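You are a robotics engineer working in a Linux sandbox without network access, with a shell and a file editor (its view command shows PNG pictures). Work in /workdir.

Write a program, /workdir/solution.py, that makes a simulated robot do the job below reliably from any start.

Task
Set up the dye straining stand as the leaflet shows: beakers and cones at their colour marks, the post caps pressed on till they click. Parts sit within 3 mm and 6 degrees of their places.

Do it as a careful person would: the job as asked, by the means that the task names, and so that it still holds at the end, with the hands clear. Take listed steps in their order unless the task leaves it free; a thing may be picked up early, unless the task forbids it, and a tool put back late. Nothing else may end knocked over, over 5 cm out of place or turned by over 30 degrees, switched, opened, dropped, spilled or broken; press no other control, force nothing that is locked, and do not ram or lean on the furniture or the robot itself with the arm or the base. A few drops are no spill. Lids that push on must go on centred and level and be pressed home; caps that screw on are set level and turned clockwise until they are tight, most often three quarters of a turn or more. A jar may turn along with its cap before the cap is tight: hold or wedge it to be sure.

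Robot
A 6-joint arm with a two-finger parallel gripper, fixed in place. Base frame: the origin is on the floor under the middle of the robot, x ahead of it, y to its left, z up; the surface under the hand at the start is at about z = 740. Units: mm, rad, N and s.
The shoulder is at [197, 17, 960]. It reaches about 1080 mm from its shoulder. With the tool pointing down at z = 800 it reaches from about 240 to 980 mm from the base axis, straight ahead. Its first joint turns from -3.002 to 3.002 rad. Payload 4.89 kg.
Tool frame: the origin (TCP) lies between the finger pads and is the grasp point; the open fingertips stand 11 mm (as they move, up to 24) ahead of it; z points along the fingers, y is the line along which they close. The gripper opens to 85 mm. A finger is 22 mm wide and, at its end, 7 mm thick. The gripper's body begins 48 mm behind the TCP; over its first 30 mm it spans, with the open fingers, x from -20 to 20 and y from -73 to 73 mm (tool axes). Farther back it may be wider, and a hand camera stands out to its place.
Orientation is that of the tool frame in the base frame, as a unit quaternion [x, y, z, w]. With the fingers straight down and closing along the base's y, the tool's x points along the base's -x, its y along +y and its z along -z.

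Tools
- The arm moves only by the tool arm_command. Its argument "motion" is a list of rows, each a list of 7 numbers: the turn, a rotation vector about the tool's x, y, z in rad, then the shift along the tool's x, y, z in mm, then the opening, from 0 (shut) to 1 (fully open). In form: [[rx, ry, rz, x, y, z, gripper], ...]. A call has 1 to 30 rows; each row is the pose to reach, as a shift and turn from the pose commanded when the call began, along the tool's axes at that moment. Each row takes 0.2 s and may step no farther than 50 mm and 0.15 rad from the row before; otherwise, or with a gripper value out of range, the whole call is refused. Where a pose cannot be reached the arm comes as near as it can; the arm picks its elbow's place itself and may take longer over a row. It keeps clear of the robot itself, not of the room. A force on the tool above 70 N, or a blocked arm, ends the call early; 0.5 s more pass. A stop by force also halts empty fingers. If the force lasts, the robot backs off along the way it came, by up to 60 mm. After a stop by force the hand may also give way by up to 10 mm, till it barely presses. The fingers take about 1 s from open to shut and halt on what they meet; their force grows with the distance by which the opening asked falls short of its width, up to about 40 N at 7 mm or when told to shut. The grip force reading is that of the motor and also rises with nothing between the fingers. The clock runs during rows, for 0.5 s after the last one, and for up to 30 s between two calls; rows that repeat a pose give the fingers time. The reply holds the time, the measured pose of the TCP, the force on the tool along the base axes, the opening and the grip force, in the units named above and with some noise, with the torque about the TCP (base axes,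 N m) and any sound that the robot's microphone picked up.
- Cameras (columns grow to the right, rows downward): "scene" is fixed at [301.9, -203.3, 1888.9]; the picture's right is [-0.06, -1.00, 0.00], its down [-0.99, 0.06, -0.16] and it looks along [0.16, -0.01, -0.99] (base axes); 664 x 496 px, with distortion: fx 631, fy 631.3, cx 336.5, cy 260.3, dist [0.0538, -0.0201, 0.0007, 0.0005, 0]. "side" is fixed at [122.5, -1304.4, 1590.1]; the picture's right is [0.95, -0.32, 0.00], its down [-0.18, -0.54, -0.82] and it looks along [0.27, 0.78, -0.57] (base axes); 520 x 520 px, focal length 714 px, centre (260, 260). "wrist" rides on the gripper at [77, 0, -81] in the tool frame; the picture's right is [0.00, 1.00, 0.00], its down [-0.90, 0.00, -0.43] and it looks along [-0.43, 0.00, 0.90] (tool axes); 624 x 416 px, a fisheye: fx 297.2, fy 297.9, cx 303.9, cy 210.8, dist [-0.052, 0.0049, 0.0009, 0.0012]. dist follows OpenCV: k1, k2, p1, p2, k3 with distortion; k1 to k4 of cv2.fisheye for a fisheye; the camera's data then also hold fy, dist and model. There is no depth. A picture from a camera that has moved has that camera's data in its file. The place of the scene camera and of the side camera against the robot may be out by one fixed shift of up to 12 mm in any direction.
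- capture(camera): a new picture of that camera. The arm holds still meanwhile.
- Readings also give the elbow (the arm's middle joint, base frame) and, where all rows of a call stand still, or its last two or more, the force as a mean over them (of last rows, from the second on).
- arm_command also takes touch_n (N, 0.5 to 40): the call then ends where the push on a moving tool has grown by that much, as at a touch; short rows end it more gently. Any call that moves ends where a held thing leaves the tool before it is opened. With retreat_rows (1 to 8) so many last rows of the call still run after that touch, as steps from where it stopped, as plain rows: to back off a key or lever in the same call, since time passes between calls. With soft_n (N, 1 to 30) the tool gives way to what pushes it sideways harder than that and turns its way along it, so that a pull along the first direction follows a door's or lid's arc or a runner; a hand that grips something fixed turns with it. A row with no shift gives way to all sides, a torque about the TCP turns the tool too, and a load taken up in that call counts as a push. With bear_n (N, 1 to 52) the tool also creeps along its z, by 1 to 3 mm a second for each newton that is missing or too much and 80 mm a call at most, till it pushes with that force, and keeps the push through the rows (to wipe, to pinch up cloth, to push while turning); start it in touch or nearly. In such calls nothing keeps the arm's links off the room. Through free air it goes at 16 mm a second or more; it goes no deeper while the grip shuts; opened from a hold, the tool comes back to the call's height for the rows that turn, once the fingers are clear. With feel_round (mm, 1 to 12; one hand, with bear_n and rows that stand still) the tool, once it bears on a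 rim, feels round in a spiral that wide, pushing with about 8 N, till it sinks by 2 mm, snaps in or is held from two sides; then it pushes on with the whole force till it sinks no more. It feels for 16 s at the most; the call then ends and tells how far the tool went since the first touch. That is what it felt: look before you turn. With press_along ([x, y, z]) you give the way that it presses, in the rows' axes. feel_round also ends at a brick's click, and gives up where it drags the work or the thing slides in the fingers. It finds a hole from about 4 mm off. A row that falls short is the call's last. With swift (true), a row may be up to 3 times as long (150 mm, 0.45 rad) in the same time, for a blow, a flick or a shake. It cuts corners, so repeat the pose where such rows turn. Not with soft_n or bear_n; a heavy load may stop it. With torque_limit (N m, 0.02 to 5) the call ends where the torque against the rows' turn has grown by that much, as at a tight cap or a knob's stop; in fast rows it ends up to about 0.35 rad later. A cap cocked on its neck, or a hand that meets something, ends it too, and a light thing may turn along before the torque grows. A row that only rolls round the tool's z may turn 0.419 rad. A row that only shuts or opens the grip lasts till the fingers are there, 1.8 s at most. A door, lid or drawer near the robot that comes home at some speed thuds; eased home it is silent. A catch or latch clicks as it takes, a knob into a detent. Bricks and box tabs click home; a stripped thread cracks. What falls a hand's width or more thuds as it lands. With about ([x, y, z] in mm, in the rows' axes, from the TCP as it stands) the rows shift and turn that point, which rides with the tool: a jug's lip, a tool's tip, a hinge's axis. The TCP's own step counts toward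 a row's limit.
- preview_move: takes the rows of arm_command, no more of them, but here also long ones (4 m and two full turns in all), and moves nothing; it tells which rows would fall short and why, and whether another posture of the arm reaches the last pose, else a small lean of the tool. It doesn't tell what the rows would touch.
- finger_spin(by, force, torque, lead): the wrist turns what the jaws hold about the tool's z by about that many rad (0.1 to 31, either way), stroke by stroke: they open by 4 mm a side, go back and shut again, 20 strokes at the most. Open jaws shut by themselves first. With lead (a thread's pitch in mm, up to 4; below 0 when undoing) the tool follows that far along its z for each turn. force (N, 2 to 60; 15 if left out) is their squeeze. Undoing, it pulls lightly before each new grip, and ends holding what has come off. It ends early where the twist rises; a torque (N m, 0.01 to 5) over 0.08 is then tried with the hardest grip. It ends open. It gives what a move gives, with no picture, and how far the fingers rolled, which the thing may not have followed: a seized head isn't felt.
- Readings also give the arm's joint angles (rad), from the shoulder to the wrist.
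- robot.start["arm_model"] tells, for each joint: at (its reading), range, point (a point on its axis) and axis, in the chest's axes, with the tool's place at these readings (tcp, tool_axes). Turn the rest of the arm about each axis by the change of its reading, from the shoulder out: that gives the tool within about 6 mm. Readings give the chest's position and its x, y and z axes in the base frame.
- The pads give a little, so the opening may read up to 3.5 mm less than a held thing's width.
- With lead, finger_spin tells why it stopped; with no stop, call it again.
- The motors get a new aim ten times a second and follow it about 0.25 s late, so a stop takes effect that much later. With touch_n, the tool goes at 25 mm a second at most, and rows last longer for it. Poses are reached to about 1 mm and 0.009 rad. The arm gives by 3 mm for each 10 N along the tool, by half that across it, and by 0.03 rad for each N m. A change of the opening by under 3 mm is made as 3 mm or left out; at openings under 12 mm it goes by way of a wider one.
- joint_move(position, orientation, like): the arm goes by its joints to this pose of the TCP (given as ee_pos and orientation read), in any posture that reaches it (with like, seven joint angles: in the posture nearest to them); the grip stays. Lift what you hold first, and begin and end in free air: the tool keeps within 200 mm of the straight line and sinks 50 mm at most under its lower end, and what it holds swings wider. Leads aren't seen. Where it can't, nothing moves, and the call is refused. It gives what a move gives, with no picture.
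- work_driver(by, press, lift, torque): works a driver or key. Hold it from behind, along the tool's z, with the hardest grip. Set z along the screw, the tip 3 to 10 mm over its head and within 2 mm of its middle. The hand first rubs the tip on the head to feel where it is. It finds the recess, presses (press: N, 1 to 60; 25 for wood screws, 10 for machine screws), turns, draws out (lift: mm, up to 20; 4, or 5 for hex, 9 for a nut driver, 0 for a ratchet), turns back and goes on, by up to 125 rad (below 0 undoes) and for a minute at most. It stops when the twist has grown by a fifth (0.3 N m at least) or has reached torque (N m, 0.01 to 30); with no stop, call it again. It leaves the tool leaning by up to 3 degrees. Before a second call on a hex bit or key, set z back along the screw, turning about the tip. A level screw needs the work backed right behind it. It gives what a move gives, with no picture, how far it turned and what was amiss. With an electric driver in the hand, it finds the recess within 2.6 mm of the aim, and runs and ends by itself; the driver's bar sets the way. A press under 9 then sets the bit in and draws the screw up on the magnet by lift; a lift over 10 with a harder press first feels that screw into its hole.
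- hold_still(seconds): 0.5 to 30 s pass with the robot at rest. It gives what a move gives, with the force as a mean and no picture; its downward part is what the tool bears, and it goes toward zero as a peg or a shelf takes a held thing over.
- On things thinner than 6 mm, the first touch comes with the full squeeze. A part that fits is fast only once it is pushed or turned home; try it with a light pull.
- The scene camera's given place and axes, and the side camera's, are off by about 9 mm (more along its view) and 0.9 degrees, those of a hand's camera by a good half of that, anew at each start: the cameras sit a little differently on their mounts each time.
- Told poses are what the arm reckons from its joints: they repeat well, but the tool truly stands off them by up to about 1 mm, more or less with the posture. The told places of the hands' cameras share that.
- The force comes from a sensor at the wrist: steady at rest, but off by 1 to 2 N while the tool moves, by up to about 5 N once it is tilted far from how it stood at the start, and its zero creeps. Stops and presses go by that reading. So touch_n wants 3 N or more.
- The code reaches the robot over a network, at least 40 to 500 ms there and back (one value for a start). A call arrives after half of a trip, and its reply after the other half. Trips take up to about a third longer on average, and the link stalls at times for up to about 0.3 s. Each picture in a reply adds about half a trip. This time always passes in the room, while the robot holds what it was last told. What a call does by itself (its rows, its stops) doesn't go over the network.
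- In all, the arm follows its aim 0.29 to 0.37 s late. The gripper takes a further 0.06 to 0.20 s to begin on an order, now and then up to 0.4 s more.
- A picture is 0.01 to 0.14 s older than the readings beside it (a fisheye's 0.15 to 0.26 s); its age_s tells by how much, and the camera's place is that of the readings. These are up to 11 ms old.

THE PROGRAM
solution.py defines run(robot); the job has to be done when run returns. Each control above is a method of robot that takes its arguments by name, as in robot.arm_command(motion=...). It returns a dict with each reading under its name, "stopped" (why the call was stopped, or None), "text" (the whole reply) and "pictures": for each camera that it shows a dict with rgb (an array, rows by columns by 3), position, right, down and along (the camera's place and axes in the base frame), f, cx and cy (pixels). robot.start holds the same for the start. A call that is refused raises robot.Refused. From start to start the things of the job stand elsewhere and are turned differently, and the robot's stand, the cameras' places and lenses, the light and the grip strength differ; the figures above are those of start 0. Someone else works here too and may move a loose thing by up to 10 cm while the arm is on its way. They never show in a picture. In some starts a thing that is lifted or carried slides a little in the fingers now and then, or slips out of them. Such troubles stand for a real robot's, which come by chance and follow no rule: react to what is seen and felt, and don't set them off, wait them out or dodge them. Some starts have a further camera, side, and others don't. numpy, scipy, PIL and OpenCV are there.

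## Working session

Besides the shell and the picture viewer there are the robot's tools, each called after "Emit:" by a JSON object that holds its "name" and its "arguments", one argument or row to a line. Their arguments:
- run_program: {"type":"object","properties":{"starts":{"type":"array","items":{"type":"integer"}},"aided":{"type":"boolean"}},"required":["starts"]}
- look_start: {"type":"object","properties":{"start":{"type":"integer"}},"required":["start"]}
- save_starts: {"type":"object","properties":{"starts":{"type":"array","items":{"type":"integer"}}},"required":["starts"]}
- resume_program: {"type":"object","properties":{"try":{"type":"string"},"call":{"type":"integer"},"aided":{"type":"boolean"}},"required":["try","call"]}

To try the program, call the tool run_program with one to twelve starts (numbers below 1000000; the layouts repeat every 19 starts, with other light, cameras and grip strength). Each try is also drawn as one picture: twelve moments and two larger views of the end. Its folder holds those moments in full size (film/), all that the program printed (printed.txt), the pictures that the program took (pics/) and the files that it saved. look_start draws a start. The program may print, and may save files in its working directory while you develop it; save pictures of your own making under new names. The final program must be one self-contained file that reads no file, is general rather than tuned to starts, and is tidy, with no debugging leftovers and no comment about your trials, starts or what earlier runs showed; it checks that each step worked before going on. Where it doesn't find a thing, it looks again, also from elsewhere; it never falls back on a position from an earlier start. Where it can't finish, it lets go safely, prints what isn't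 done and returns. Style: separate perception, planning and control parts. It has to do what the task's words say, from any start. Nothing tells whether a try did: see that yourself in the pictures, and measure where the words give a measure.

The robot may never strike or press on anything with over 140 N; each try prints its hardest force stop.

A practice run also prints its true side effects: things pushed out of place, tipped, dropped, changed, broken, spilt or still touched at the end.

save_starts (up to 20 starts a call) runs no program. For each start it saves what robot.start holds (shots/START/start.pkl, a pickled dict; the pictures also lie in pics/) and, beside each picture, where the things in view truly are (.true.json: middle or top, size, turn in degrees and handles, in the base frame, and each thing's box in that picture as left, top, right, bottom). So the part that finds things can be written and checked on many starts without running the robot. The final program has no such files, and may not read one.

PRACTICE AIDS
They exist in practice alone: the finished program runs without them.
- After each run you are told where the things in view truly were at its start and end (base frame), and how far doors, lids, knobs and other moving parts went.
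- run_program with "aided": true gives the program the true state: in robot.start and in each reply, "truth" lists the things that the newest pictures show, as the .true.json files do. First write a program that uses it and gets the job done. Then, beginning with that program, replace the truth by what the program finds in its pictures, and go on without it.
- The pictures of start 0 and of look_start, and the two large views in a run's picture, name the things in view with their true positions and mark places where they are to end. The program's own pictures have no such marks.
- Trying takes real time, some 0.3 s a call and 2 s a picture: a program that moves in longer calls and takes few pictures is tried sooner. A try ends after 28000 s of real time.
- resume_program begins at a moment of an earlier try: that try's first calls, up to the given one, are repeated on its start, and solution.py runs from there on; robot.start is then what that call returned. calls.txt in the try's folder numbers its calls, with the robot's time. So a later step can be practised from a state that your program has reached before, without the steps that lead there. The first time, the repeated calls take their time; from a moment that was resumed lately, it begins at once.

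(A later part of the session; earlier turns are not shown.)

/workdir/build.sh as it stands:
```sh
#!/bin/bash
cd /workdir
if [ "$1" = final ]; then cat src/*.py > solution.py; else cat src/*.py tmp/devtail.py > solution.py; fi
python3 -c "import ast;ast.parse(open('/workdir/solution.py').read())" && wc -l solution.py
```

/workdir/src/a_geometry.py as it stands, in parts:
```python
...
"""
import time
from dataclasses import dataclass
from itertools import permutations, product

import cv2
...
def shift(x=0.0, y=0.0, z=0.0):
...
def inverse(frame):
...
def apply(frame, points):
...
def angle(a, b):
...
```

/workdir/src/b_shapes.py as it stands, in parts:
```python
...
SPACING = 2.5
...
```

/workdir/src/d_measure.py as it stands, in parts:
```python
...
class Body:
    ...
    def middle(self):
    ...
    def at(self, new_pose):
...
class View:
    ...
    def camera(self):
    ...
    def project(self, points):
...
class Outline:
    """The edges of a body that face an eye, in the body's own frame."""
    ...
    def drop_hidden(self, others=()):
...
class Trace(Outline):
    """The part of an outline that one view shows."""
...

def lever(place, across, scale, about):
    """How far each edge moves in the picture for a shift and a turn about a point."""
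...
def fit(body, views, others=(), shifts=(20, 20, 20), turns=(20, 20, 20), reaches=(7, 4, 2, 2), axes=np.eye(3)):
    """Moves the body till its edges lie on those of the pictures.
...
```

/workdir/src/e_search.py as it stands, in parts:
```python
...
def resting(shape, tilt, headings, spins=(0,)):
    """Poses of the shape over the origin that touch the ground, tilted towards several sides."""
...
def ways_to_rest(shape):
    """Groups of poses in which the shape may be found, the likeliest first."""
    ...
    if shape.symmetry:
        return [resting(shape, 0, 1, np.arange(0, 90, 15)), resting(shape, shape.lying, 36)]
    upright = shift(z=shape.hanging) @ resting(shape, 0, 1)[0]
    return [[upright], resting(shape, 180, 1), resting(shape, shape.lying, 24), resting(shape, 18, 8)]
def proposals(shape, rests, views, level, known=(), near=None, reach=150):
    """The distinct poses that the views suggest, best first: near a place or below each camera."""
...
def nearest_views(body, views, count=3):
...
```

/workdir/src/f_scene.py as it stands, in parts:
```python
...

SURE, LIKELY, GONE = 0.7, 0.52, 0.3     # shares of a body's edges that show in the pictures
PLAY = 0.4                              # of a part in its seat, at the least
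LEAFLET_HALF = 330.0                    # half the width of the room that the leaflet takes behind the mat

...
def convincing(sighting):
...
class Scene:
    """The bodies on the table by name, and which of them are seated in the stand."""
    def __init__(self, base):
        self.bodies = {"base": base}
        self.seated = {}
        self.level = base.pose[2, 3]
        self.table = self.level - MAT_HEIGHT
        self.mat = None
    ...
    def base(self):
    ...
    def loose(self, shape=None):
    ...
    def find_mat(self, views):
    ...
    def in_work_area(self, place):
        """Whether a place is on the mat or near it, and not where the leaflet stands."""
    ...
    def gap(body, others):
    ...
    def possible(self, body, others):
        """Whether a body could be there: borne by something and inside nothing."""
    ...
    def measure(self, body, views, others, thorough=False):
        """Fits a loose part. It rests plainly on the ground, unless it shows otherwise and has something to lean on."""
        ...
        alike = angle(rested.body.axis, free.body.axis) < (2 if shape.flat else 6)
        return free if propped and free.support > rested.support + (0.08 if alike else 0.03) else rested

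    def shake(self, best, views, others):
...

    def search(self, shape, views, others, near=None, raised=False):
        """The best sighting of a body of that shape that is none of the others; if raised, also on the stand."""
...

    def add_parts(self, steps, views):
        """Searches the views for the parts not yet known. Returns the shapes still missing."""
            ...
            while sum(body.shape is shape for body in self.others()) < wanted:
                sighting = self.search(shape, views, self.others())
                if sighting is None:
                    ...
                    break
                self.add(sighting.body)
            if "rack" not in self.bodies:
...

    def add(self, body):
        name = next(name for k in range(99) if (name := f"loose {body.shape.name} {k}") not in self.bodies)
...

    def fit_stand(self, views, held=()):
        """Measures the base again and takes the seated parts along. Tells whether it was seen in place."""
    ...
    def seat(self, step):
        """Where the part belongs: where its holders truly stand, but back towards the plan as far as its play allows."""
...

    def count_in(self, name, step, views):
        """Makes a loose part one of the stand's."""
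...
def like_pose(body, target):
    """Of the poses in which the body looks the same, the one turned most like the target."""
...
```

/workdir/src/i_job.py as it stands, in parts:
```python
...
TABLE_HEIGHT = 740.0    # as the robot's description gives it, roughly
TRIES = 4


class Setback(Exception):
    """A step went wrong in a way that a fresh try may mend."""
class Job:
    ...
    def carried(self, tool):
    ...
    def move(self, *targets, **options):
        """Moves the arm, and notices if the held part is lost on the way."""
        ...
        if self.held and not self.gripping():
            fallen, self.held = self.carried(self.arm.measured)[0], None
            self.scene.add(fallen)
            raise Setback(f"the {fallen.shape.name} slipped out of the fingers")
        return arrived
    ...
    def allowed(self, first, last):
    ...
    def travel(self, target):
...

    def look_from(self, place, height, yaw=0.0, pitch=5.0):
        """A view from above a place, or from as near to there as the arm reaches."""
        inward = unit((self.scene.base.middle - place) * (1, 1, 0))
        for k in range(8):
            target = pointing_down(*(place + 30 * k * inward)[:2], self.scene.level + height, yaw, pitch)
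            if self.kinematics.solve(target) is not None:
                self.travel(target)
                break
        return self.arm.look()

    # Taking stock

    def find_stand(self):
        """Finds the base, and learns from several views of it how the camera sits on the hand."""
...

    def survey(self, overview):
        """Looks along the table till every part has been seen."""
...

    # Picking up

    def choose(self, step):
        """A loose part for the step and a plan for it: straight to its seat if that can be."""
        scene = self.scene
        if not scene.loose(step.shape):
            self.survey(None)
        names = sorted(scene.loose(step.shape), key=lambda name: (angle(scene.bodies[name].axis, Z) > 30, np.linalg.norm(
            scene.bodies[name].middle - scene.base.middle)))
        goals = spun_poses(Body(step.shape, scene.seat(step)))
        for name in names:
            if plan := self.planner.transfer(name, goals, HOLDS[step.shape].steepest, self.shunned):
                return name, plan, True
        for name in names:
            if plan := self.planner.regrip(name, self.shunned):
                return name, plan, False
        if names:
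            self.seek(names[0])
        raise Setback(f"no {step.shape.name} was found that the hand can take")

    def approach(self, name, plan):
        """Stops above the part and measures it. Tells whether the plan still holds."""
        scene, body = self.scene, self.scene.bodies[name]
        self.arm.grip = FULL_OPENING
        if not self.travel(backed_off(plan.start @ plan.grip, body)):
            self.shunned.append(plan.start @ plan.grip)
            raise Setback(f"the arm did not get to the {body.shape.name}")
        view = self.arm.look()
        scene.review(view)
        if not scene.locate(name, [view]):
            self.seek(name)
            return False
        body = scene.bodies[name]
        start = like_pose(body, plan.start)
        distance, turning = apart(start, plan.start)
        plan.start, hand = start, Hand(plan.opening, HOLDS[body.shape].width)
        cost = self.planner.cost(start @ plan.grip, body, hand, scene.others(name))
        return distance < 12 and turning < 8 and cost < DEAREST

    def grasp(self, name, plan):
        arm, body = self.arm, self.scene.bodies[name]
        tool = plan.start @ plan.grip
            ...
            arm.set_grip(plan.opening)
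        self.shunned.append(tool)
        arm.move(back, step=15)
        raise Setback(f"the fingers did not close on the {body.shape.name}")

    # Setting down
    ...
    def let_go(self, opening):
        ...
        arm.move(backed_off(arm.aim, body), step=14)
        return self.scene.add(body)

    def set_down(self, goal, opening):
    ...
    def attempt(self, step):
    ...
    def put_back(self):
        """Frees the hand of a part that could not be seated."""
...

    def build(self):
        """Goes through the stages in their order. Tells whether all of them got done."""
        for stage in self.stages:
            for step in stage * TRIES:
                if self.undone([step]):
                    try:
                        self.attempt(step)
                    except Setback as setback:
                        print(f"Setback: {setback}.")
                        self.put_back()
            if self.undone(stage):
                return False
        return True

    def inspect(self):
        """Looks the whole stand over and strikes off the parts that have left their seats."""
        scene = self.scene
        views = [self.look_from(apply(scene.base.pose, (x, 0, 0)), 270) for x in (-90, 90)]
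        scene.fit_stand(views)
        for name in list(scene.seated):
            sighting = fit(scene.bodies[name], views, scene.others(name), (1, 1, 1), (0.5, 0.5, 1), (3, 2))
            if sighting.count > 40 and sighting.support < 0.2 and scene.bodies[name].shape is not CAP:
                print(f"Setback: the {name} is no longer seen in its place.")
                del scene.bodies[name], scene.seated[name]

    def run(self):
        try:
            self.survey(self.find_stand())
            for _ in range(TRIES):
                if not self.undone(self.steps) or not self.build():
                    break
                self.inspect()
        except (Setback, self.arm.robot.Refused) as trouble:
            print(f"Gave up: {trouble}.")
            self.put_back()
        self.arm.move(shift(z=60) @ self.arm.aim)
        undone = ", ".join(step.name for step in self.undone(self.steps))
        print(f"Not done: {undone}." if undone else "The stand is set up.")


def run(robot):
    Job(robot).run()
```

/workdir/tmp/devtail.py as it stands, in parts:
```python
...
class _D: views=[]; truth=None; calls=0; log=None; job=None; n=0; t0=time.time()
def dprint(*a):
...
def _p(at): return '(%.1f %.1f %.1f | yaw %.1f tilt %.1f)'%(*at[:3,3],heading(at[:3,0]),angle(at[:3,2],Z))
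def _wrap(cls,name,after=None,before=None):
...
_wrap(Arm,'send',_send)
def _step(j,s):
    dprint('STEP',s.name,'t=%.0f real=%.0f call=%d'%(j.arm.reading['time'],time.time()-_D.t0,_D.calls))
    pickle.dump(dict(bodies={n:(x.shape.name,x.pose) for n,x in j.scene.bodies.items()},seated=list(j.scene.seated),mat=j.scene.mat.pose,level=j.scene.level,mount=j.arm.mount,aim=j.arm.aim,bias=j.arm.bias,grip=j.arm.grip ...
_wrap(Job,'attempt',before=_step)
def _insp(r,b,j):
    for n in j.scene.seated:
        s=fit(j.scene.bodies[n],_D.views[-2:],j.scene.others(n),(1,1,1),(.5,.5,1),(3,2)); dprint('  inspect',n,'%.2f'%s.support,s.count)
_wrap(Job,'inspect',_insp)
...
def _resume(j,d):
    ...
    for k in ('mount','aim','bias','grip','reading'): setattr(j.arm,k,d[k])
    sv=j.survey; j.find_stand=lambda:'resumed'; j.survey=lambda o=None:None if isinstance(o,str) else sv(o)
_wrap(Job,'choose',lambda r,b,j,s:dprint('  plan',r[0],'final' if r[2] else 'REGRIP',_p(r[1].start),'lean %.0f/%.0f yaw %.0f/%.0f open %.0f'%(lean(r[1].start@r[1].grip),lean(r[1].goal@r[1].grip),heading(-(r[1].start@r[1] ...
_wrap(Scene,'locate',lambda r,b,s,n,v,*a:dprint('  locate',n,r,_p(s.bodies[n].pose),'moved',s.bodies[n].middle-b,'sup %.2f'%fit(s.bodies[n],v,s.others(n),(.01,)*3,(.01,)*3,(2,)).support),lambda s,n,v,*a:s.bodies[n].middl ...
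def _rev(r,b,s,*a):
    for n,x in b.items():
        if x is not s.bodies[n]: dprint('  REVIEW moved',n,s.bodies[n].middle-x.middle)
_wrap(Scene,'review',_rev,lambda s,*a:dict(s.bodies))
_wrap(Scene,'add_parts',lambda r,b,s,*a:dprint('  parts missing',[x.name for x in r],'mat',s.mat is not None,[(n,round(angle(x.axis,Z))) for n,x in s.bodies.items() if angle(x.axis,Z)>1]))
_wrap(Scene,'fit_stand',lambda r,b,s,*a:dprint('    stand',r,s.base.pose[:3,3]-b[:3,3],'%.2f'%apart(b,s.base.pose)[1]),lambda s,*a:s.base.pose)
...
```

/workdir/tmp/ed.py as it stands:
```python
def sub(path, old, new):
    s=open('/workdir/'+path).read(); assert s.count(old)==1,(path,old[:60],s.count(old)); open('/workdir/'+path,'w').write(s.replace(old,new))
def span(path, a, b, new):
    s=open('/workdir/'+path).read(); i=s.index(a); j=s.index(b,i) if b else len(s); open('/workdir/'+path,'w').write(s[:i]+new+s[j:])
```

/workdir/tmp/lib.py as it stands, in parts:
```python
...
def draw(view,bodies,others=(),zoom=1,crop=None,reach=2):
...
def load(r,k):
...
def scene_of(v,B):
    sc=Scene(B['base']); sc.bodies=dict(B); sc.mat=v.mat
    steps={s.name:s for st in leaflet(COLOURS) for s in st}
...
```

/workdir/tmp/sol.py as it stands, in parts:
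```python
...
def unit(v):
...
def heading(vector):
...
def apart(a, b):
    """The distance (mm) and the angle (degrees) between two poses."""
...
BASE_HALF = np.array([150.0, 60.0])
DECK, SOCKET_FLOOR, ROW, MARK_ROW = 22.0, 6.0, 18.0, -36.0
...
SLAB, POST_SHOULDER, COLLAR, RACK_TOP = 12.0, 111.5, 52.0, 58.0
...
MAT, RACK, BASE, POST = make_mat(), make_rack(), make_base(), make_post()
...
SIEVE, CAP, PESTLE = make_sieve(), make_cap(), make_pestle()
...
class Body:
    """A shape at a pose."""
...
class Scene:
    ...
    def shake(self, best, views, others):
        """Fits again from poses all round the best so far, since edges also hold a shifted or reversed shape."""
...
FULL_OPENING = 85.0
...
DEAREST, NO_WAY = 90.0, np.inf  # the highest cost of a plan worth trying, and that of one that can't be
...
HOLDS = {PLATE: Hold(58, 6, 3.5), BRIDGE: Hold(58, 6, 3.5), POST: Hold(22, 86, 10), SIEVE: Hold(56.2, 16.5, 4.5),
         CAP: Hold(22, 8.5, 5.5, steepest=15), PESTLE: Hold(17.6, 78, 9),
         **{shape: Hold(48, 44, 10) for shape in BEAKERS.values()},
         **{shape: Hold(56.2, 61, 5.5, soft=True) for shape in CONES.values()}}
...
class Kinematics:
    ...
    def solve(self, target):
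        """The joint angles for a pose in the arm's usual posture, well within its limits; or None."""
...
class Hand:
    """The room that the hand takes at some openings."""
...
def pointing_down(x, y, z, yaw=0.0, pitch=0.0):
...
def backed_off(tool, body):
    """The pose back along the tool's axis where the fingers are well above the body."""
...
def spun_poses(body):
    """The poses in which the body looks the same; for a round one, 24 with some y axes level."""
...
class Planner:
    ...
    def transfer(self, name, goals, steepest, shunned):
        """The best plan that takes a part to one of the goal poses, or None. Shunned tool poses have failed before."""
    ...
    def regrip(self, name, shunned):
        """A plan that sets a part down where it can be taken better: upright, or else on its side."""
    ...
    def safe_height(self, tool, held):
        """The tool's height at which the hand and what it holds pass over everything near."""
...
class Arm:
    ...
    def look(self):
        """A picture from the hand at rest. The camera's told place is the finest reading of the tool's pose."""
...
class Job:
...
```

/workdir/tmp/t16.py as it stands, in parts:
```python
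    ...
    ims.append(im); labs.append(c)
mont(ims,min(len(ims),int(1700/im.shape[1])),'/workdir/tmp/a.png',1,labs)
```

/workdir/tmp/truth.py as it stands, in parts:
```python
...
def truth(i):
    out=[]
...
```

```bash
cd /workdir && cat > tmp/e1.py <<'EOF'
import sys; sys.path.insert(0,'/workdir/tmp')
from ed import *
# ---- views without the known edges
sub('src/a_geometry.py',"import time\nfrom dataclasses","import time\nfrom collections import Counter\nfrom copy import copy\nfrom dataclasses")
sub('src/d_measure.py','''def lever(place''','''def without_edges(view, bodies):
    """The view with the edges of those bodies blanked, so that they can't pass for another's."""
    mask = np.zeros(view.free.shape, np.uint8)
    for body in bodies:
        trace = Trace(body, view, [other for other in bodies if other is not body], most=2000)
        for sign in (-1, 1):
            ends = np.stack([trace.place, trace.place + sign * SPACING / 2 * trace.tangent], axis=1)
            cv2.polylines(mask, np.round(view.project(apply(body.pose, ends))).astype(np.int32), False, 1, 2)
    view = copy(view)
    view.free = view.free & (mask == 0)
    return view


def lever(place''')
sub('src/e_search.py','''        return [resting(shape, 0, 1, np.arange(0, 90, 15)), resting(shape, shape.lying, 36)]
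''','''        return [resting(shape, 0, 1, np.arange(0, 90, 15)), resting(shape, 90, 36), resting(shape, 70, 36)]
''')
span('src/f_scene.py','SURE, LIKELY, GONE','PLAY =','''SURE, LIKELY, GONE = 0.7, 0.52, 0.3     # shares of a body's edges that show in the pictures
GUESSED, SEEN, STUDIED = range(3)       # how well a loose part's pose is known
''')
sub('src/f_scene.py','''        self.seated = {}
''','''        self.seated = {}
        self.grades = {}
''')
sub('src/f_scene.py','''        return free if propped and free.support > rested.support + (0.08 if alike else 0.03) else rested
''','''        margin = 0.2 if not propped else 0.08 if alike else 0.03
        return free if free.support > rested.support + margin else rested
''')
span('src/f_scene.py','    def search(self','    def add_parts','''    def credible(self, sighting, views, others):
        """Whether the body can be there, and shows by edges of its own."""
        body = sighting.body
        if not (convincing(sighting) and self.possible(body, others)):
            return False
        near = [other for other in others if other.near(body.middle, body.shape.radius + 60)]
        own = [without_edges(view, near) for view in nearest_views(body, views)]
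        return fit(body, own, others, (0.1,) * 3, (0.1,) * 3, (2,)).support > LIKELY

    def search(self, shape, views, others, near=None, thorough=False):
        """The best sighting of a body of that shape that is none of the others.

        A thorough search also looks on the stand, and for a body that leans on something.
        """
        found = []
        levels = [self.level] + [self.level + DECK + rise for rise in (0, SLAB, 107) if thorough]
        for level, rests in product(levels, ways_to_rest(shape)):
            options = proposals(shape, rests, views, level, others if level == self.level else (), near)
            options = [body for body in options if self.in_work_area(body.middle)][:5]
            sightings = sorted((self.measure(body, views, others) for body in options), key=by_support, reverse=True)
            for sighting in sightings:
                if self.credible(sighting, views, others):
                    return sighting
            found += [sighting for sighting in sightings if self.gap(sighting.body, others) > -8]
        for sighting in sorted(found, key=by_support, reverse=True)[:4 * thorough]:
            sighting = self.measure(sighting.body, views, others, thorough)
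            if self.credible(sighting, views, others):
                return sighting
        return None

''')
span('src/f_scene.py','    def add(self','    def fit_stand','''    def add(self, body, grade):
        name = next(name for k in range(99) if (name := f"loose {body.shape.name} {k}") not in self.bodies)
        self.bodies[name], self.grades[name] = body, grade
        return name

    def add_fallen(self, body):
        """Adds a part that has slipped out of the fingers, where it would land if it fell straight."""
        while body.bottom > self.level + 1 and self.gap(body, self.others()) > -1:
            body = body.at(shift(z=-2) @ body.pose)
        self.add(body, GUESSED)

    def in_doubt(self, name):
        """Whether a loose part wants a look from several sides: one view only tells of one that stands plainly."""
        body = self.bodies[name]
        plain = angle(body.axis, Z) < 1 and body.bottom < self.level + body.shape.hanging + 1.5
        return self.grades[name] < (SEEN if plain and not body.shape.ambiguous else STUDIED)

    def on_stand(self, name):
        return bool((np.abs(apply(inverse(self.base.pose), self.bodies[name].skin)[:, :2]) < BASE_HALF).all(axis=1).any())

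    def locate(self, name, views, thorough=False):
        """Measures a loose part again, wherever it has got to nearby. Tells whether it was found."""
        body, others = self.bodies[name], self.others(name)
        best = self.measure(body, views, others, thorough)
        if not self.credible(best, views, others):
            best = self.search(body.shape, views, others, body.middle, thorough)
        if best:
            self.bodies[name], self.grades[name] = best.body, SEEN
        return best is not None

    def study(self, name, views):
        """Measures a part that has been found from views of several sides. Tells whether they agree on it."""
        best = self.measure(self.bodies[name], views, self.others(name), thorough=True)
        if best.support > LIKELY:
            self.bodies[name], self.grades[name] = best.body, STUDIED
        return best.support > LIKELY

    def stayed(self, name, view):
        """Whether the view shows a studied part just where it was."""
        sighting = fit(self.bodies[name], [view], self.others(name), (1, 1, 0.5), (0.5, 0.5, 0.5), (3, 2))
        near = np.linalg.norm(sighting.body.middle - self.bodies[name].middle) < 2.5
        return self.grades[name] == STUDIED and near and sighting.support > LIKELY

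    def review(self, view, held=()):
        """Follows the loose parts that the view shows to have left their places."""
        for name in self.loose():
            body = self.bodies[name]
            if np.linalg.norm(body.middle[:2] - view.tool[:2, 3]) < 230 + body.shape.radius:
                others = self.others(name) + list(held)
                sighting = fit(body, [view], others, (1.5, 1.5, 0.5), (0.3, 0.3, 1), (3, 2))
                if sighting.count > 30 and sighting.support < (LIKELY if body.shape.flat else GONE):
                    found = self.search(body.shape, [view], others, body.middle)
                    if found:
                        self.bodies[name], self.grades[name] = found.body, SEEN

''')
sub('src/f_scene.py',"self.add(sighting.body)","self.add(sighting.body, SEEN)")
sub('src/f_scene.py','''    def add_parts(self, steps, views):''','''    def add_parts(self, steps, views, thorough=False):''')
sub('src/f_scene.py',"sighting = self.search(shape, views, self.others())","sighting = self.search(shape, views, self.others(), thorough=thorough)")
EOF
python3 tmp/e1.py && cat tmp/t19.py
```

```text
from lib import *
for ks in ([31],[32],[33],[35],[31,32],[32,33],[32,33,34],[35,36]):
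    vs=[load('012_start33',k)[0] for k in ks]; v,B,H=load('012_start33',ks[-1]); sc=scene_of(v,B)
    oth=sc.others('loose post 0'); b=B['loose post 0']
    t=time.time(); f=sc.search(POST,vs,oth,b.middle); t1=time.time()
    for start in (b,f and f.body):
        if start:
            s=sc.measure(start,vs,oth,True)
            print(ks,'search' if start is not b else 'belief',f and '%.2f'%f.support,'-> %.2f'%s.support,s.body.middle-(443,-429,772),'tilt %.0f head %.0f'%(angle(s.body.axis,Z),heading(s.body.axis)),'%.1fs %.1fs'%(t1-t,time.time()-t1))
```

View /workdir/start0/pics/000_side.png

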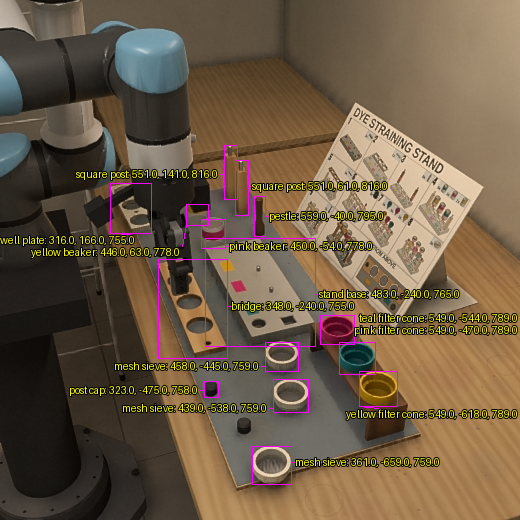

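```bash
cd /workdir && cat > tmp/e2.py <<'EOF'
import sys; sys.path.insert(0,'/workdir/tmp')
from ed import *
J='src/i_job.py'
sub(J,"TRIES = 4\n","TRIES = 6               # for each step\n")
sub(J,'''            fallen, self.held = self.carried(self.arm.measured)[0], None
            self.scene.add(fallen)
''','''            fallen, self.held = self.carried(self.arm.measured)[0], None
            self.scene.add_fallen(fallen)
''')
span(J,'    def look_from','    # Taking stock','''    def look_from(self, place, height, yaw=0.0, pitch=5.0):
        """A view from above a place, or from as near to there as the arm reaches."""
        inward = unit((self.scene.base.middle - place) * (1, 1, 0))
        self.arm.grip = FULL_OPENING
        for k in range(8):
            target = pointing_down(*(place + 30 * k * inward)[:2], self.scene.level + height, yaw, pitch)
            target[2, 3] = max(target[2, 3], self.planner.safe_height(target, None))
            if self.kinematics.solve(target) is not None and self.allowed(target, target):
                self.travel(target)
                break
        return self.arm.look()

''')
span(J,'    def survey','    # Picking up','''    def survey(self, overview=None):
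        """Looks along the table till every part has been seen."""
        scene = self.scene
        for forward, sideways, yaw in ((-45, (-390, -195, 0, 195, 390), 0), (60, (480, 290, 90, -90, -290, -480), -25),
                                       (-130, (-480, -290, -90, 90, 290, 480), 25)):
            views = [self.look_from(scene.base.middle + (forward, y, 0), 260, yaw) for y in sideways]
            if scene.mat is None and overview:
                scene.find_mat([overview] + views)
            if not scene.add_parts(self.steps, views) or not scene.add_parts(self.steps, views, thorough=True):
                return

    def seek(self, name):
        """Looks for a loose part round about where it was. Tells whether it was found."""
        place, views = self.scene.bodies[name].middle, []
        for offset, yaw in (((0, 0, 0), 0), ((0, 90, 0), -50), ((0, -90, 0), 50), ((90, 0, 0), 0), ((-110, 0, 0), 0)):
            views.append(self.look_from(place + offset, 240, yaw))
            if self.scene.locate(name, views[-3:], thorough=len(views) > 1):
                return True
        return False

    def study(self, name):
        """Measures a loose part closely from three sides. One that has gone is looked for all over the table."""
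        scene = self.scene
        for _ in range(2):
            if scene.grades[name] == GUESSED and not self.seek(name):
                break
            body = scene.bodies[name]
            height = body.top - scene.level + 80
            if scene.study(name, [self.look_from(body.middle, height, yaw) for yaw in (-100, 0, 100)]):
                return
            scene.grades[name] = GUESSED
        del scene.bodies[name]
        self.survey()

    def clear_doubts(self, shape):
        """Makes sure of the parts that have got away, and of the doubtful ones of that shape."""
        scene = self.scene
        if not scene.loose(shape):
            self.survey()
        for _ in range(2):
            for name in scene.loose():
                if scene.grades[name] == GUESSED or scene.bodies[name].shape is shape and scene.in_doubt(name):
                    self.study(name)

''')
span(J,'    def choose','    def grasp','''    def choose(self, step):
        """A loose part for the step and a plan for it: straight to its seat if that can be."""
        scene = self.scene
        self.clear_doubts(step.shape)
        names = sorted(scene.loose(step.shape), key=scene.urgency)
        goals = spun_poses(Body(step.shape, scene.seat(step)))
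        for name in names:
            if plan := self.planner.transfer(name, goals, HOLDS[step.shape].steepest, self.shunned):
                return name, plan, True
            if scene.on_stand(name):
                break
        for name in names:
            if plan := self.planner.regrip(name, self.shunned):
                return name, plan, False
        for name in names:
            scene.grades[name] = GUESSED
        raise Setback(f"no {step.shape.name} was found that the hand can take")

    def approach(self, name, plan):
        """Stops above the part and measures it. Tells whether the plan still holds."""
        scene, body = self.scene, self.scene.bodies[name]
        self.arm.grip = FULL_OPENING
        if not self.travel(backed_off(plan.start @ plan.grip, body)):
            self.shunned.append(plan.start @ plan.grip)
            raise Setback(f"the arm did not get to the {body.shape.name}")
        view = self.arm.look()
        scene.review(view, spared=name)
        if not scene.stayed(name, view) and not scene.locate(name, [view]):
            scene.grades[name] = GUESSED
        if scene.in_doubt(name):
            return False
        body = scene.bodies[name]
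        start = like_pose(body, plan.start)
        distance, turning = apart(start, plan.start)
        plan.start, hand = start, Hand(plan.opening, HOLDS[body.shape].width)
        cost = self.planner.cost(start @ plan.grip, body, hand, scene.others(name))
        return distance < 12 and turning < 8 and cost < DEAREST

''')
sub(J,'''        self.shunned.append(tool)
        arm.move(back, step=15)
''','''        self.shunned.append(tool)
        self.scene.grades[name] = GUESSED
        arm.move(back, step=15)
''')
sub(J,"        return self.scene.add(body)\n","        return self.scene.add(body, GUESSED)\n")
span(J,'    def build','    def inspect','''    def build(self):
        """Goes through the stages in their order. Within one, a step that has failed twice waits for the others."""
        failures = Counter()
        while steps := next(filter(None, map(self.undone, self.stages)), None):
            step = min(steps, key=lambda step: failures[step.name] // 2)
            if failures[step.name] == TRIES:
                return
            try:
                self.attempt(step)
            except Setback as setback:
                print(f"Setback: {setback}.")
                failures[step.name] += 1
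                self.put_back()
                self.inspect()
            else:
                if not self.undone(self.steps):
                    self.inspect()

''')
span(J,'    def inspect','def run(robot)','''    def inspect(self):
        """Looks the stand over. A part that has left its seat is struck off, to be looked for and fitted again."""
        scene, views = self.scene, []
        missed = [name for name in scene.seated if scene.bodies[name].shape is not CAP]
        for x, yaw in ((-90, 0), (90, 0), (-60, 60), (60, -60)):
            if missed:
                views.append(self.look_from(apply(scene.base.pose, (x, 0, 0)), 270, yaw))
            if missed and len(views) % 2 == 0:
                scene.fit_stand(views)
                missed = [name for name in missed if scene.has_left(name, views[-2:])]
        for name in missed:
            print(f"Setback: the {name} is no longer seen in its place.")
            del scene.seated[name]
            scene.add(scene.bodies.pop(name), GUESSED)

    def run(self):
        try:
            self.survey(self.find_stand())
            self.build()
        except (Setback, self.arm.robot.Refused) as trouble:
            print(f"Gave up: {trouble}.")
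            self.put_back()
        self.arm.move(shift(z=60) @ self.arm.aim)
        undone = ", ".join(step.name for step in self.undone(self.steps))
        print(f"Not done: {undone}." if undone else "The stand is set up.")


''')
F='src/f_scene.py'
span(F,'    def on_stand','    def locate','''    def on_stand(self, name):
        skin = apply(inverse(self.base.pose), self.bodies[name].skin)
        return (np.abs(skin[:, :2]) < BASE_HALF).all(axis=1).any()

    def urgency(self, name):
        """Sorts like parts: any that lies on the stand first, then the upright ones, the nearest first."""
        body = self.bodies[name]
        return not self.on_stand(name), angle(body.axis, Z) > 30, np.linalg.norm(body.middle - self.base.middle)

''')
sub(F,'''    def review(self, view, held=()):
        """Follows the loose parts that the view shows to have left their places."""
        for name in self.loose():
            body = self.bodies[name]
            if np.linalg''','''    def review(self, view, held=(), spared=None):
        """Follows the loose parts that the view shows to have left their places."""
        for name in self.loose():
            body = self.bodies[name]
            if name != spared and np.linalg''')
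sub(F,'''    def count_in(''','''    def has_left(self, name, views):
        """Whether the views should show a seated part, and don't."""
        sighting = fit(self.bodies[name], views, self.others(name), (1, 1, 1), (0.5, 0.5, 1), (3, 2))
        covered = any(name in step.holders and step.shape is SIEVE for step in self.seated.values())
        return not covered and sighting.count > 40 and sighting.support < 0.2

    def count_in(''')
D='tmp/devtail.py'
sub(D,"sv=j.survey;","sc.grades={n:SEEN for n in B}; sv=j.survey;")
sub(D,"lambda r,b,s,n,v,*a:dprint('  locate'","lambda r,b,s,n,v,*a,**k:dprint('  locate'")
sub(D,"lambda s,n,v,*a:s.bodies[n].middle)","lambda s,n,v,*a,**k:s.bodies[n].middle)\n"+'''def _tr(b):
    if not _D.truth: return ''
    t=min(_D.truth,key=lambda t:np.linalg.norm(t['centre']-b.middle)); return 'TRUE %s err %s tilt %s'%(t['name'],b.middle-t['centre'],t['tilt'])
_wrap(Scene,'study',lambda r,b,s,n,v:dprint('  study',n,r,_p(s.bodies[n].pose),'moved',s.bodies[n].middle-b,'sup %.2f'%fit(s.bodies[n],v,s.others(n),(.01,)*3,(.01,)*3,(2,)).support,_tr(s.bodies[n])),lambda s,n,v:s.bodies[n].middle)
_wrap(Scene,'stayed',lambda r,b,s,n,v:s.grades[n]==STUDIED and dprint('  stayed',r,'sup %.2f'%fit(s.bodies[n],[v],s.others(n),(1,1,.5),(.5,)*3,(3,2)).support))''')
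sub(D,"def _rev(r,b,s,*a):","def _rev(r,b,s,*a,**k):")
sub(D,"_rev,lambda s,*a:dict","_rev,lambda s,*a,**k:dict")
sub(D,"'add_parts',lambda r,b,s,*a:","'add_parts',lambda r,b,s,*a,**k:")
sub(D,"    for n in j.scene.seated:\n        s=fit(j.scene.bodies[n],_D.views[-2:],j.scene.others(n),(1,1,1),(.5,.5,1),(3,2)); dprint('  inspect',n,'%.2f'%s.support,s.count)",
 "    dprint('  inspect',[(n,round(s.support,2),s.count) for n in j.scene.seated for s in [fit(j.scene.bodies[n],_D.views[-2:],j.scene.others(n),(1,1,1),(.5,.5,1),(3,2))]])")
sub(D,"def _step(j,s):\n","def _step(j,s):\n    _D.drop=None\n")
sub('tmp/lib.py',"sc=Scene(B['base']); sc.bodies=dict(B);","sc=Scene(B['base']); sc.bodies=dict(B); sc.grades={n:SEEN for n in B};")
EOF
python3 tmp/e2.py && cat > tmp/t20.py <<'EOF'
from lib import *
for ks in ([31],[32],[33],[35],[31,32],[32,33],[32,33,34],[35,36]):
    vs=[load('012_start33',k)[0] for k in ks]; v,B,H=load('012_start33',ks[-1]); sc=scene_of(v,B)
    n='loose post 0'
    sc.bodies[n]=load('012_start33',31)[1][n]
    t=time.time(); r=sc.locate(n,vs,len(ks)>1); b=sc.bodies[n]
    print(ks,r,b.middle-(443,-429,772),'tilt %.0f head %.0f'%(angle(b.axis,Z),heading(b.axis)),'%.1fs'%(time.time()-t))
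EOF
cd tmp && python3 t20.py
```

```text
[31] True [-0.57 10.57  7.51] tilt 101 head -88 2.1s
[32] True [-203.96  -73.23   43.31] tilt 0 head 77 0.6s
[33] True [-1.63 16.43 19.52] tilt 60 head 94 3.8s
[35] True [ 58.7  -39.37 -16.83] tilt 84 head 1 1.5s
[31, 32] True [ 0.23 23.29  7.18] tilt 73 head 92 8.7s
[32, 33] True [-0.26  2.27  3.06] tilt 108 head -88 13.4s
[32, 33, 34] True [-0.63 23.1   5.9 ] tilt 74 head 92 9.8s
[35, 36] True [-114.12 -195.35   43.02] tilt 0 head -146 16.5s
```

```bash
cd /workdir/tmp && cat > t21.py <<'EOF'
from lib import *
ims=[]
for ks in ([32],[33],[35],[35,36]):
    vs=[load('012_start33',k)[0] for k in ks]; v,B,H=load('012_start33',ks[-1]); sc=scene_of(v,B)
    n='loose post 0'
    print({k:x.middle.round() for k,x in B.items() if x.shape is POST})
    sc.bodies[n]=load('012_start33',31)[1][n]
    r=sc.locate(n,vs,len(ks)>1); b=sc.bodies[n]
    ims.append(draw(v,[b],sc.others(n),1.3))
cv2.imwrite('a.png',np.vstack([np.hstack(ims[:2]),np.hstack(ims[2:])]))
EOF
python3 t21.py
```

```text
{'first post': array([ 436., -114.,  821.]), 'loose post 0': array([ 443., -419.,  778.])}
{'first post': array([ 436., -114.,  821.]), 'loose post 0': array([ 443., -419.,  778.])}
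{'first post': array([ 436., -114.,  821.]), 'loose post 0': array([ 443., -407.,  782.])}
{'first post': array([ 436., -114.,  821.]), 'loose post 0': array([ 441., -406.,  783.])}
```

View /workdir/tmp/a.png

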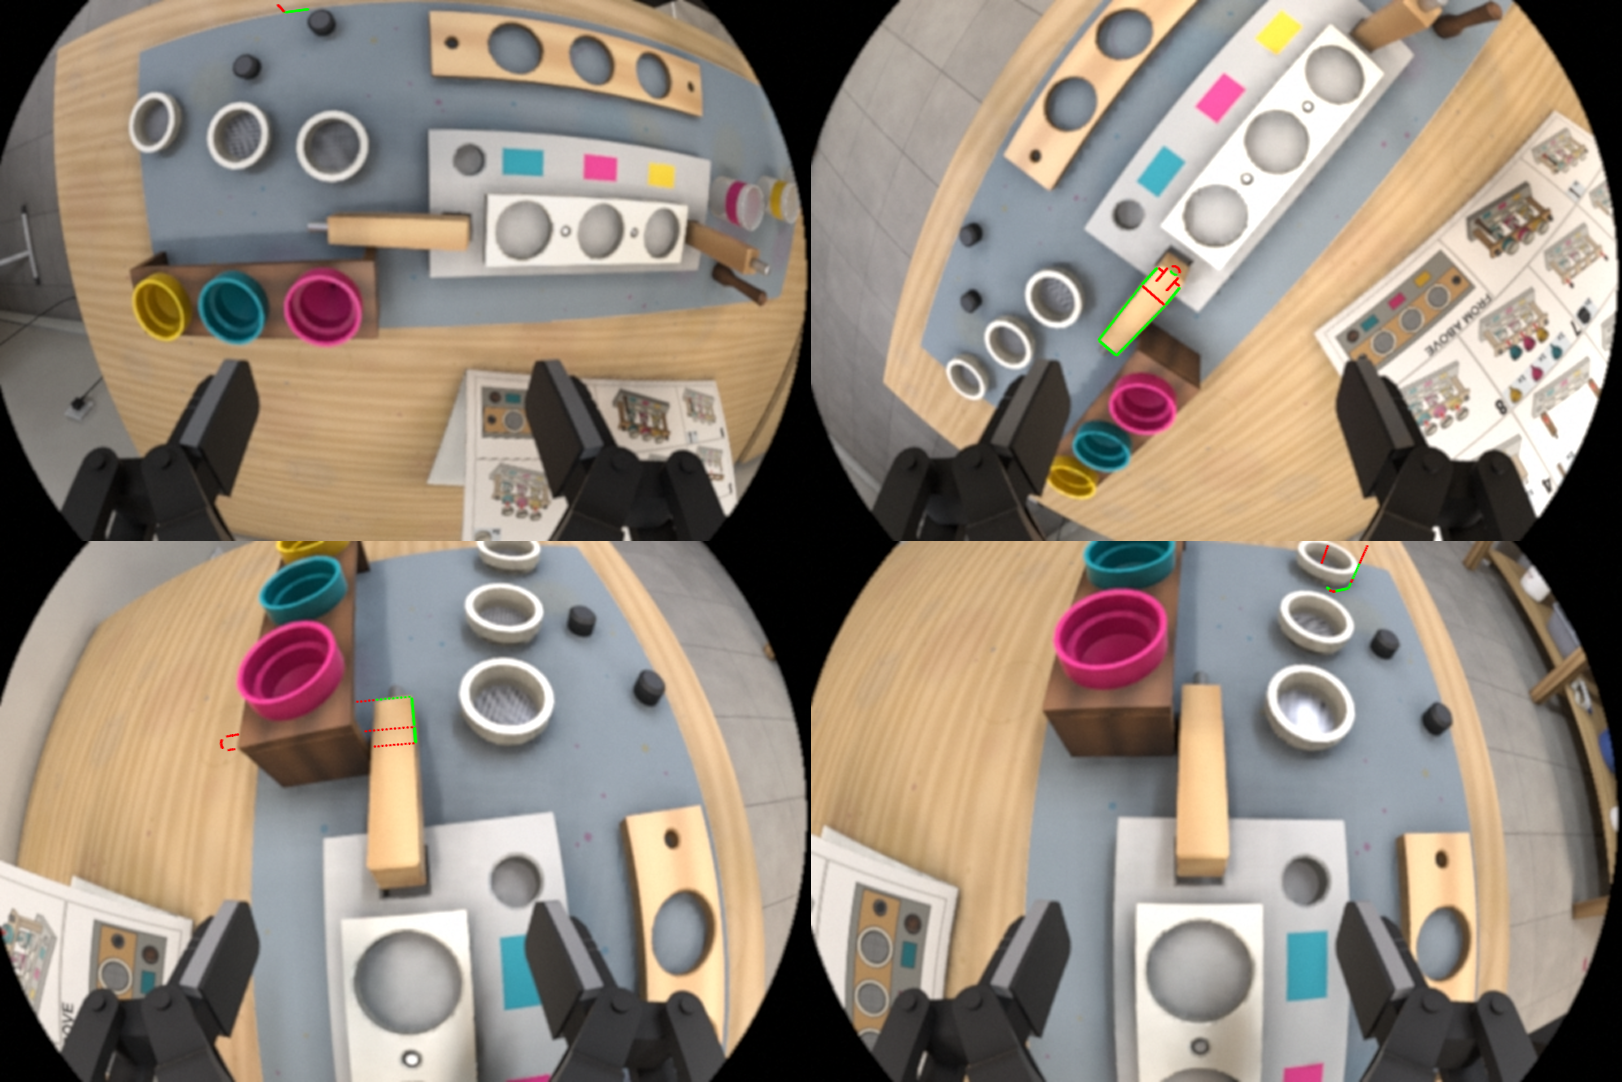

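```bash
cd /workdir/tmp && cat > t22.py <<'EOF'
from lib import *
R='012_start33'; n='loose post 0'
v,B,H=load(R,33); sc=scene_of(v,B); oth=sc.others(n)
vs=[load(R,k)[0] for k in (32,33)]
sc.bodies[n]=load(R,31)[1][n]; sc.locate(n,vs,True); good=sc.bodies[n]
ims=[]
for ks in ([31,32],[32,33,34],[33,35]):
    vs=[load(R,k)[0] for k in ks]
    g=fit(good,vs,oth,(5,5,5),(5,5,5))
    f=sc.shake(fit(load(R,31)[1][n],vs,oth),vs,oth)
    for s in (g,f): print(ks,'%.2f'%s.support,s.count,s.body.middle-(443,-429,772),'tilt %.0f'%angle(s.body.axis,Z),sc.possible(s.body,oth),'gap %.1f bottom %.1f'%(sc.gap(s.body,oth),s.body.bottom))
    ims.append(np.hstack([draw(vv,[s.body],oth,3,(g.body.middle,75)) for s in (g,f) for vv in vs[:2]]))
cv2.imwrite('a.png',np.vstack(ims))
EOF
python3 t22.py
```

```text
[31, 32] 0.82 380 [0.8  2.01 0.22] tilt 106 True gap 0.8 bottom 748.9
[31, 32] 0.41 375 [-2.11 59.95 59.03] tilt 178 True gap 4.7 bottom 764.0
[32, 33, 34] 0.71 553 [0.59 1.49 0.03] tilt 106 True gap 1.2 bottom 748.6
[32, 33, 34] 0.21 555 [-4.66 56.16 65.09] tilt 4 True gap -0.6 bottom 769.5
[33, 35] 0.72 433 [-0.79  2.47  3.2 ] tilt 109 True gap 5.2 bottom 750.2
[33, 35] 0.22 345 [-2.06 55.45 65.34] tilt 1 True gap 0.1 bottom 770.1
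```

View /workdir/tmp/a.png

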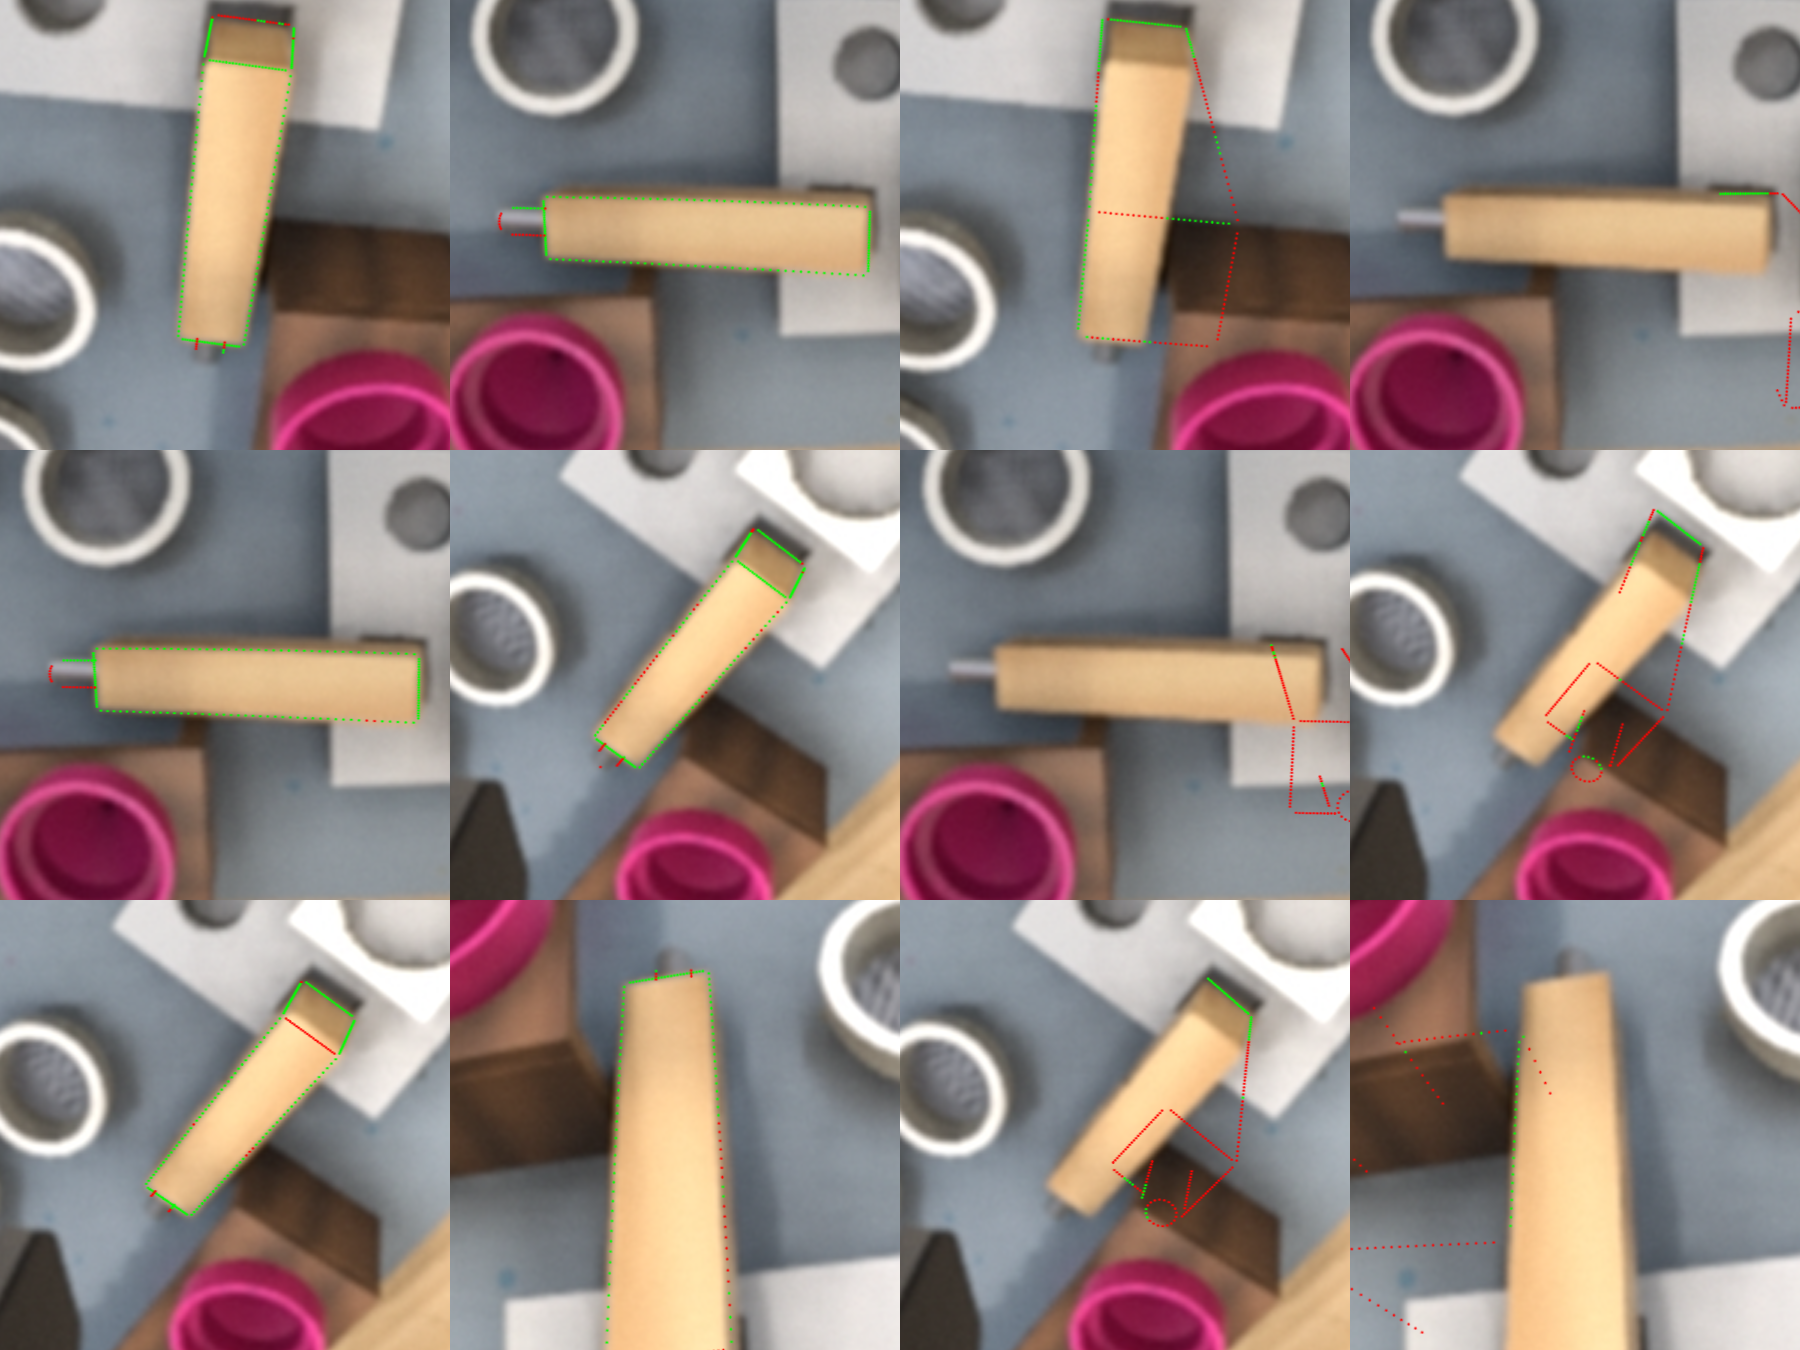

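```bash
cd /workdir && cat > tmp/e3.py <<'EOF'
import sys; sys.path.insert(0,'/workdir/tmp')
from ed import *
sub('src/d_measure.py','''def without_edges(''','''def share_in_view(body, view, others):
    """How much of the body's outline lies in the picture with nothing in front of it."""
    whole = Outline(body, view.camera[:3, 3])
    whole.drop_hidden()
    return len(Trace(body, view, others, most=2000).place) / max(len(whole.place), 1)


def without_edges(''')
sub('src/f_scene.py','''        body = sighting.body
        if not (convincing(sighting) and self.possible(body, others)):
            return False
        near = [other for other in others if other.near(body.middle, body.shape.radius + 60)]
        own = [without_edges(view, near) for view in nearest_views(body, views)]
''','''        body, views = sighting.body, nearest_views(sighting.body, views)
        if not (convincing(sighting) and self.possible(body, others)):
            return False
        if max(share_in_view(body, view, others) for view in views) < (0.4 if body.shape.flat else 0.6):
            return False
        near = [other for other in others if other.near(body.middle, body.shape.radius + 60)]
        own = [without_edges(view, near) for view in views]
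''')
EOF
python3 tmp/e3.py && cd tmp && python3 t20.py && cd .. && echo "{'post':.5,'beaker':.35,'cone':.35,'pestle':.6,'plate':.3,'bridge':.3,'sieve':.2,'cap':.2}" > drops.txt && ./build.sh
```

```text
[31] True [-0.57 10.57  7.51] tilt 101 head -88 1.9s
[32] True [-0.71 23.03 12.35] tilt 70 head 93 3.4s
[33] True [-1.63 16.43 19.52] tilt 60 head 94 3.5s
[35] True [-3.14 25.44 17.3 ] tilt 68 head 93 2.5s
[31, 32] True [ 0.23 23.29  7.18] tilt 73 head 92 8.4s
[32, 33] True [-0.26  2.27  3.06] tilt 108 head -88 13.2s
[32, 33, 34] True [-0.63 23.1   5.9 ] tilt 74 head 92 9.9s
[35, 36] True [ 0.49  0.25 -3.12] tilt 105 head -89 22.4s
2172 solution.py
```

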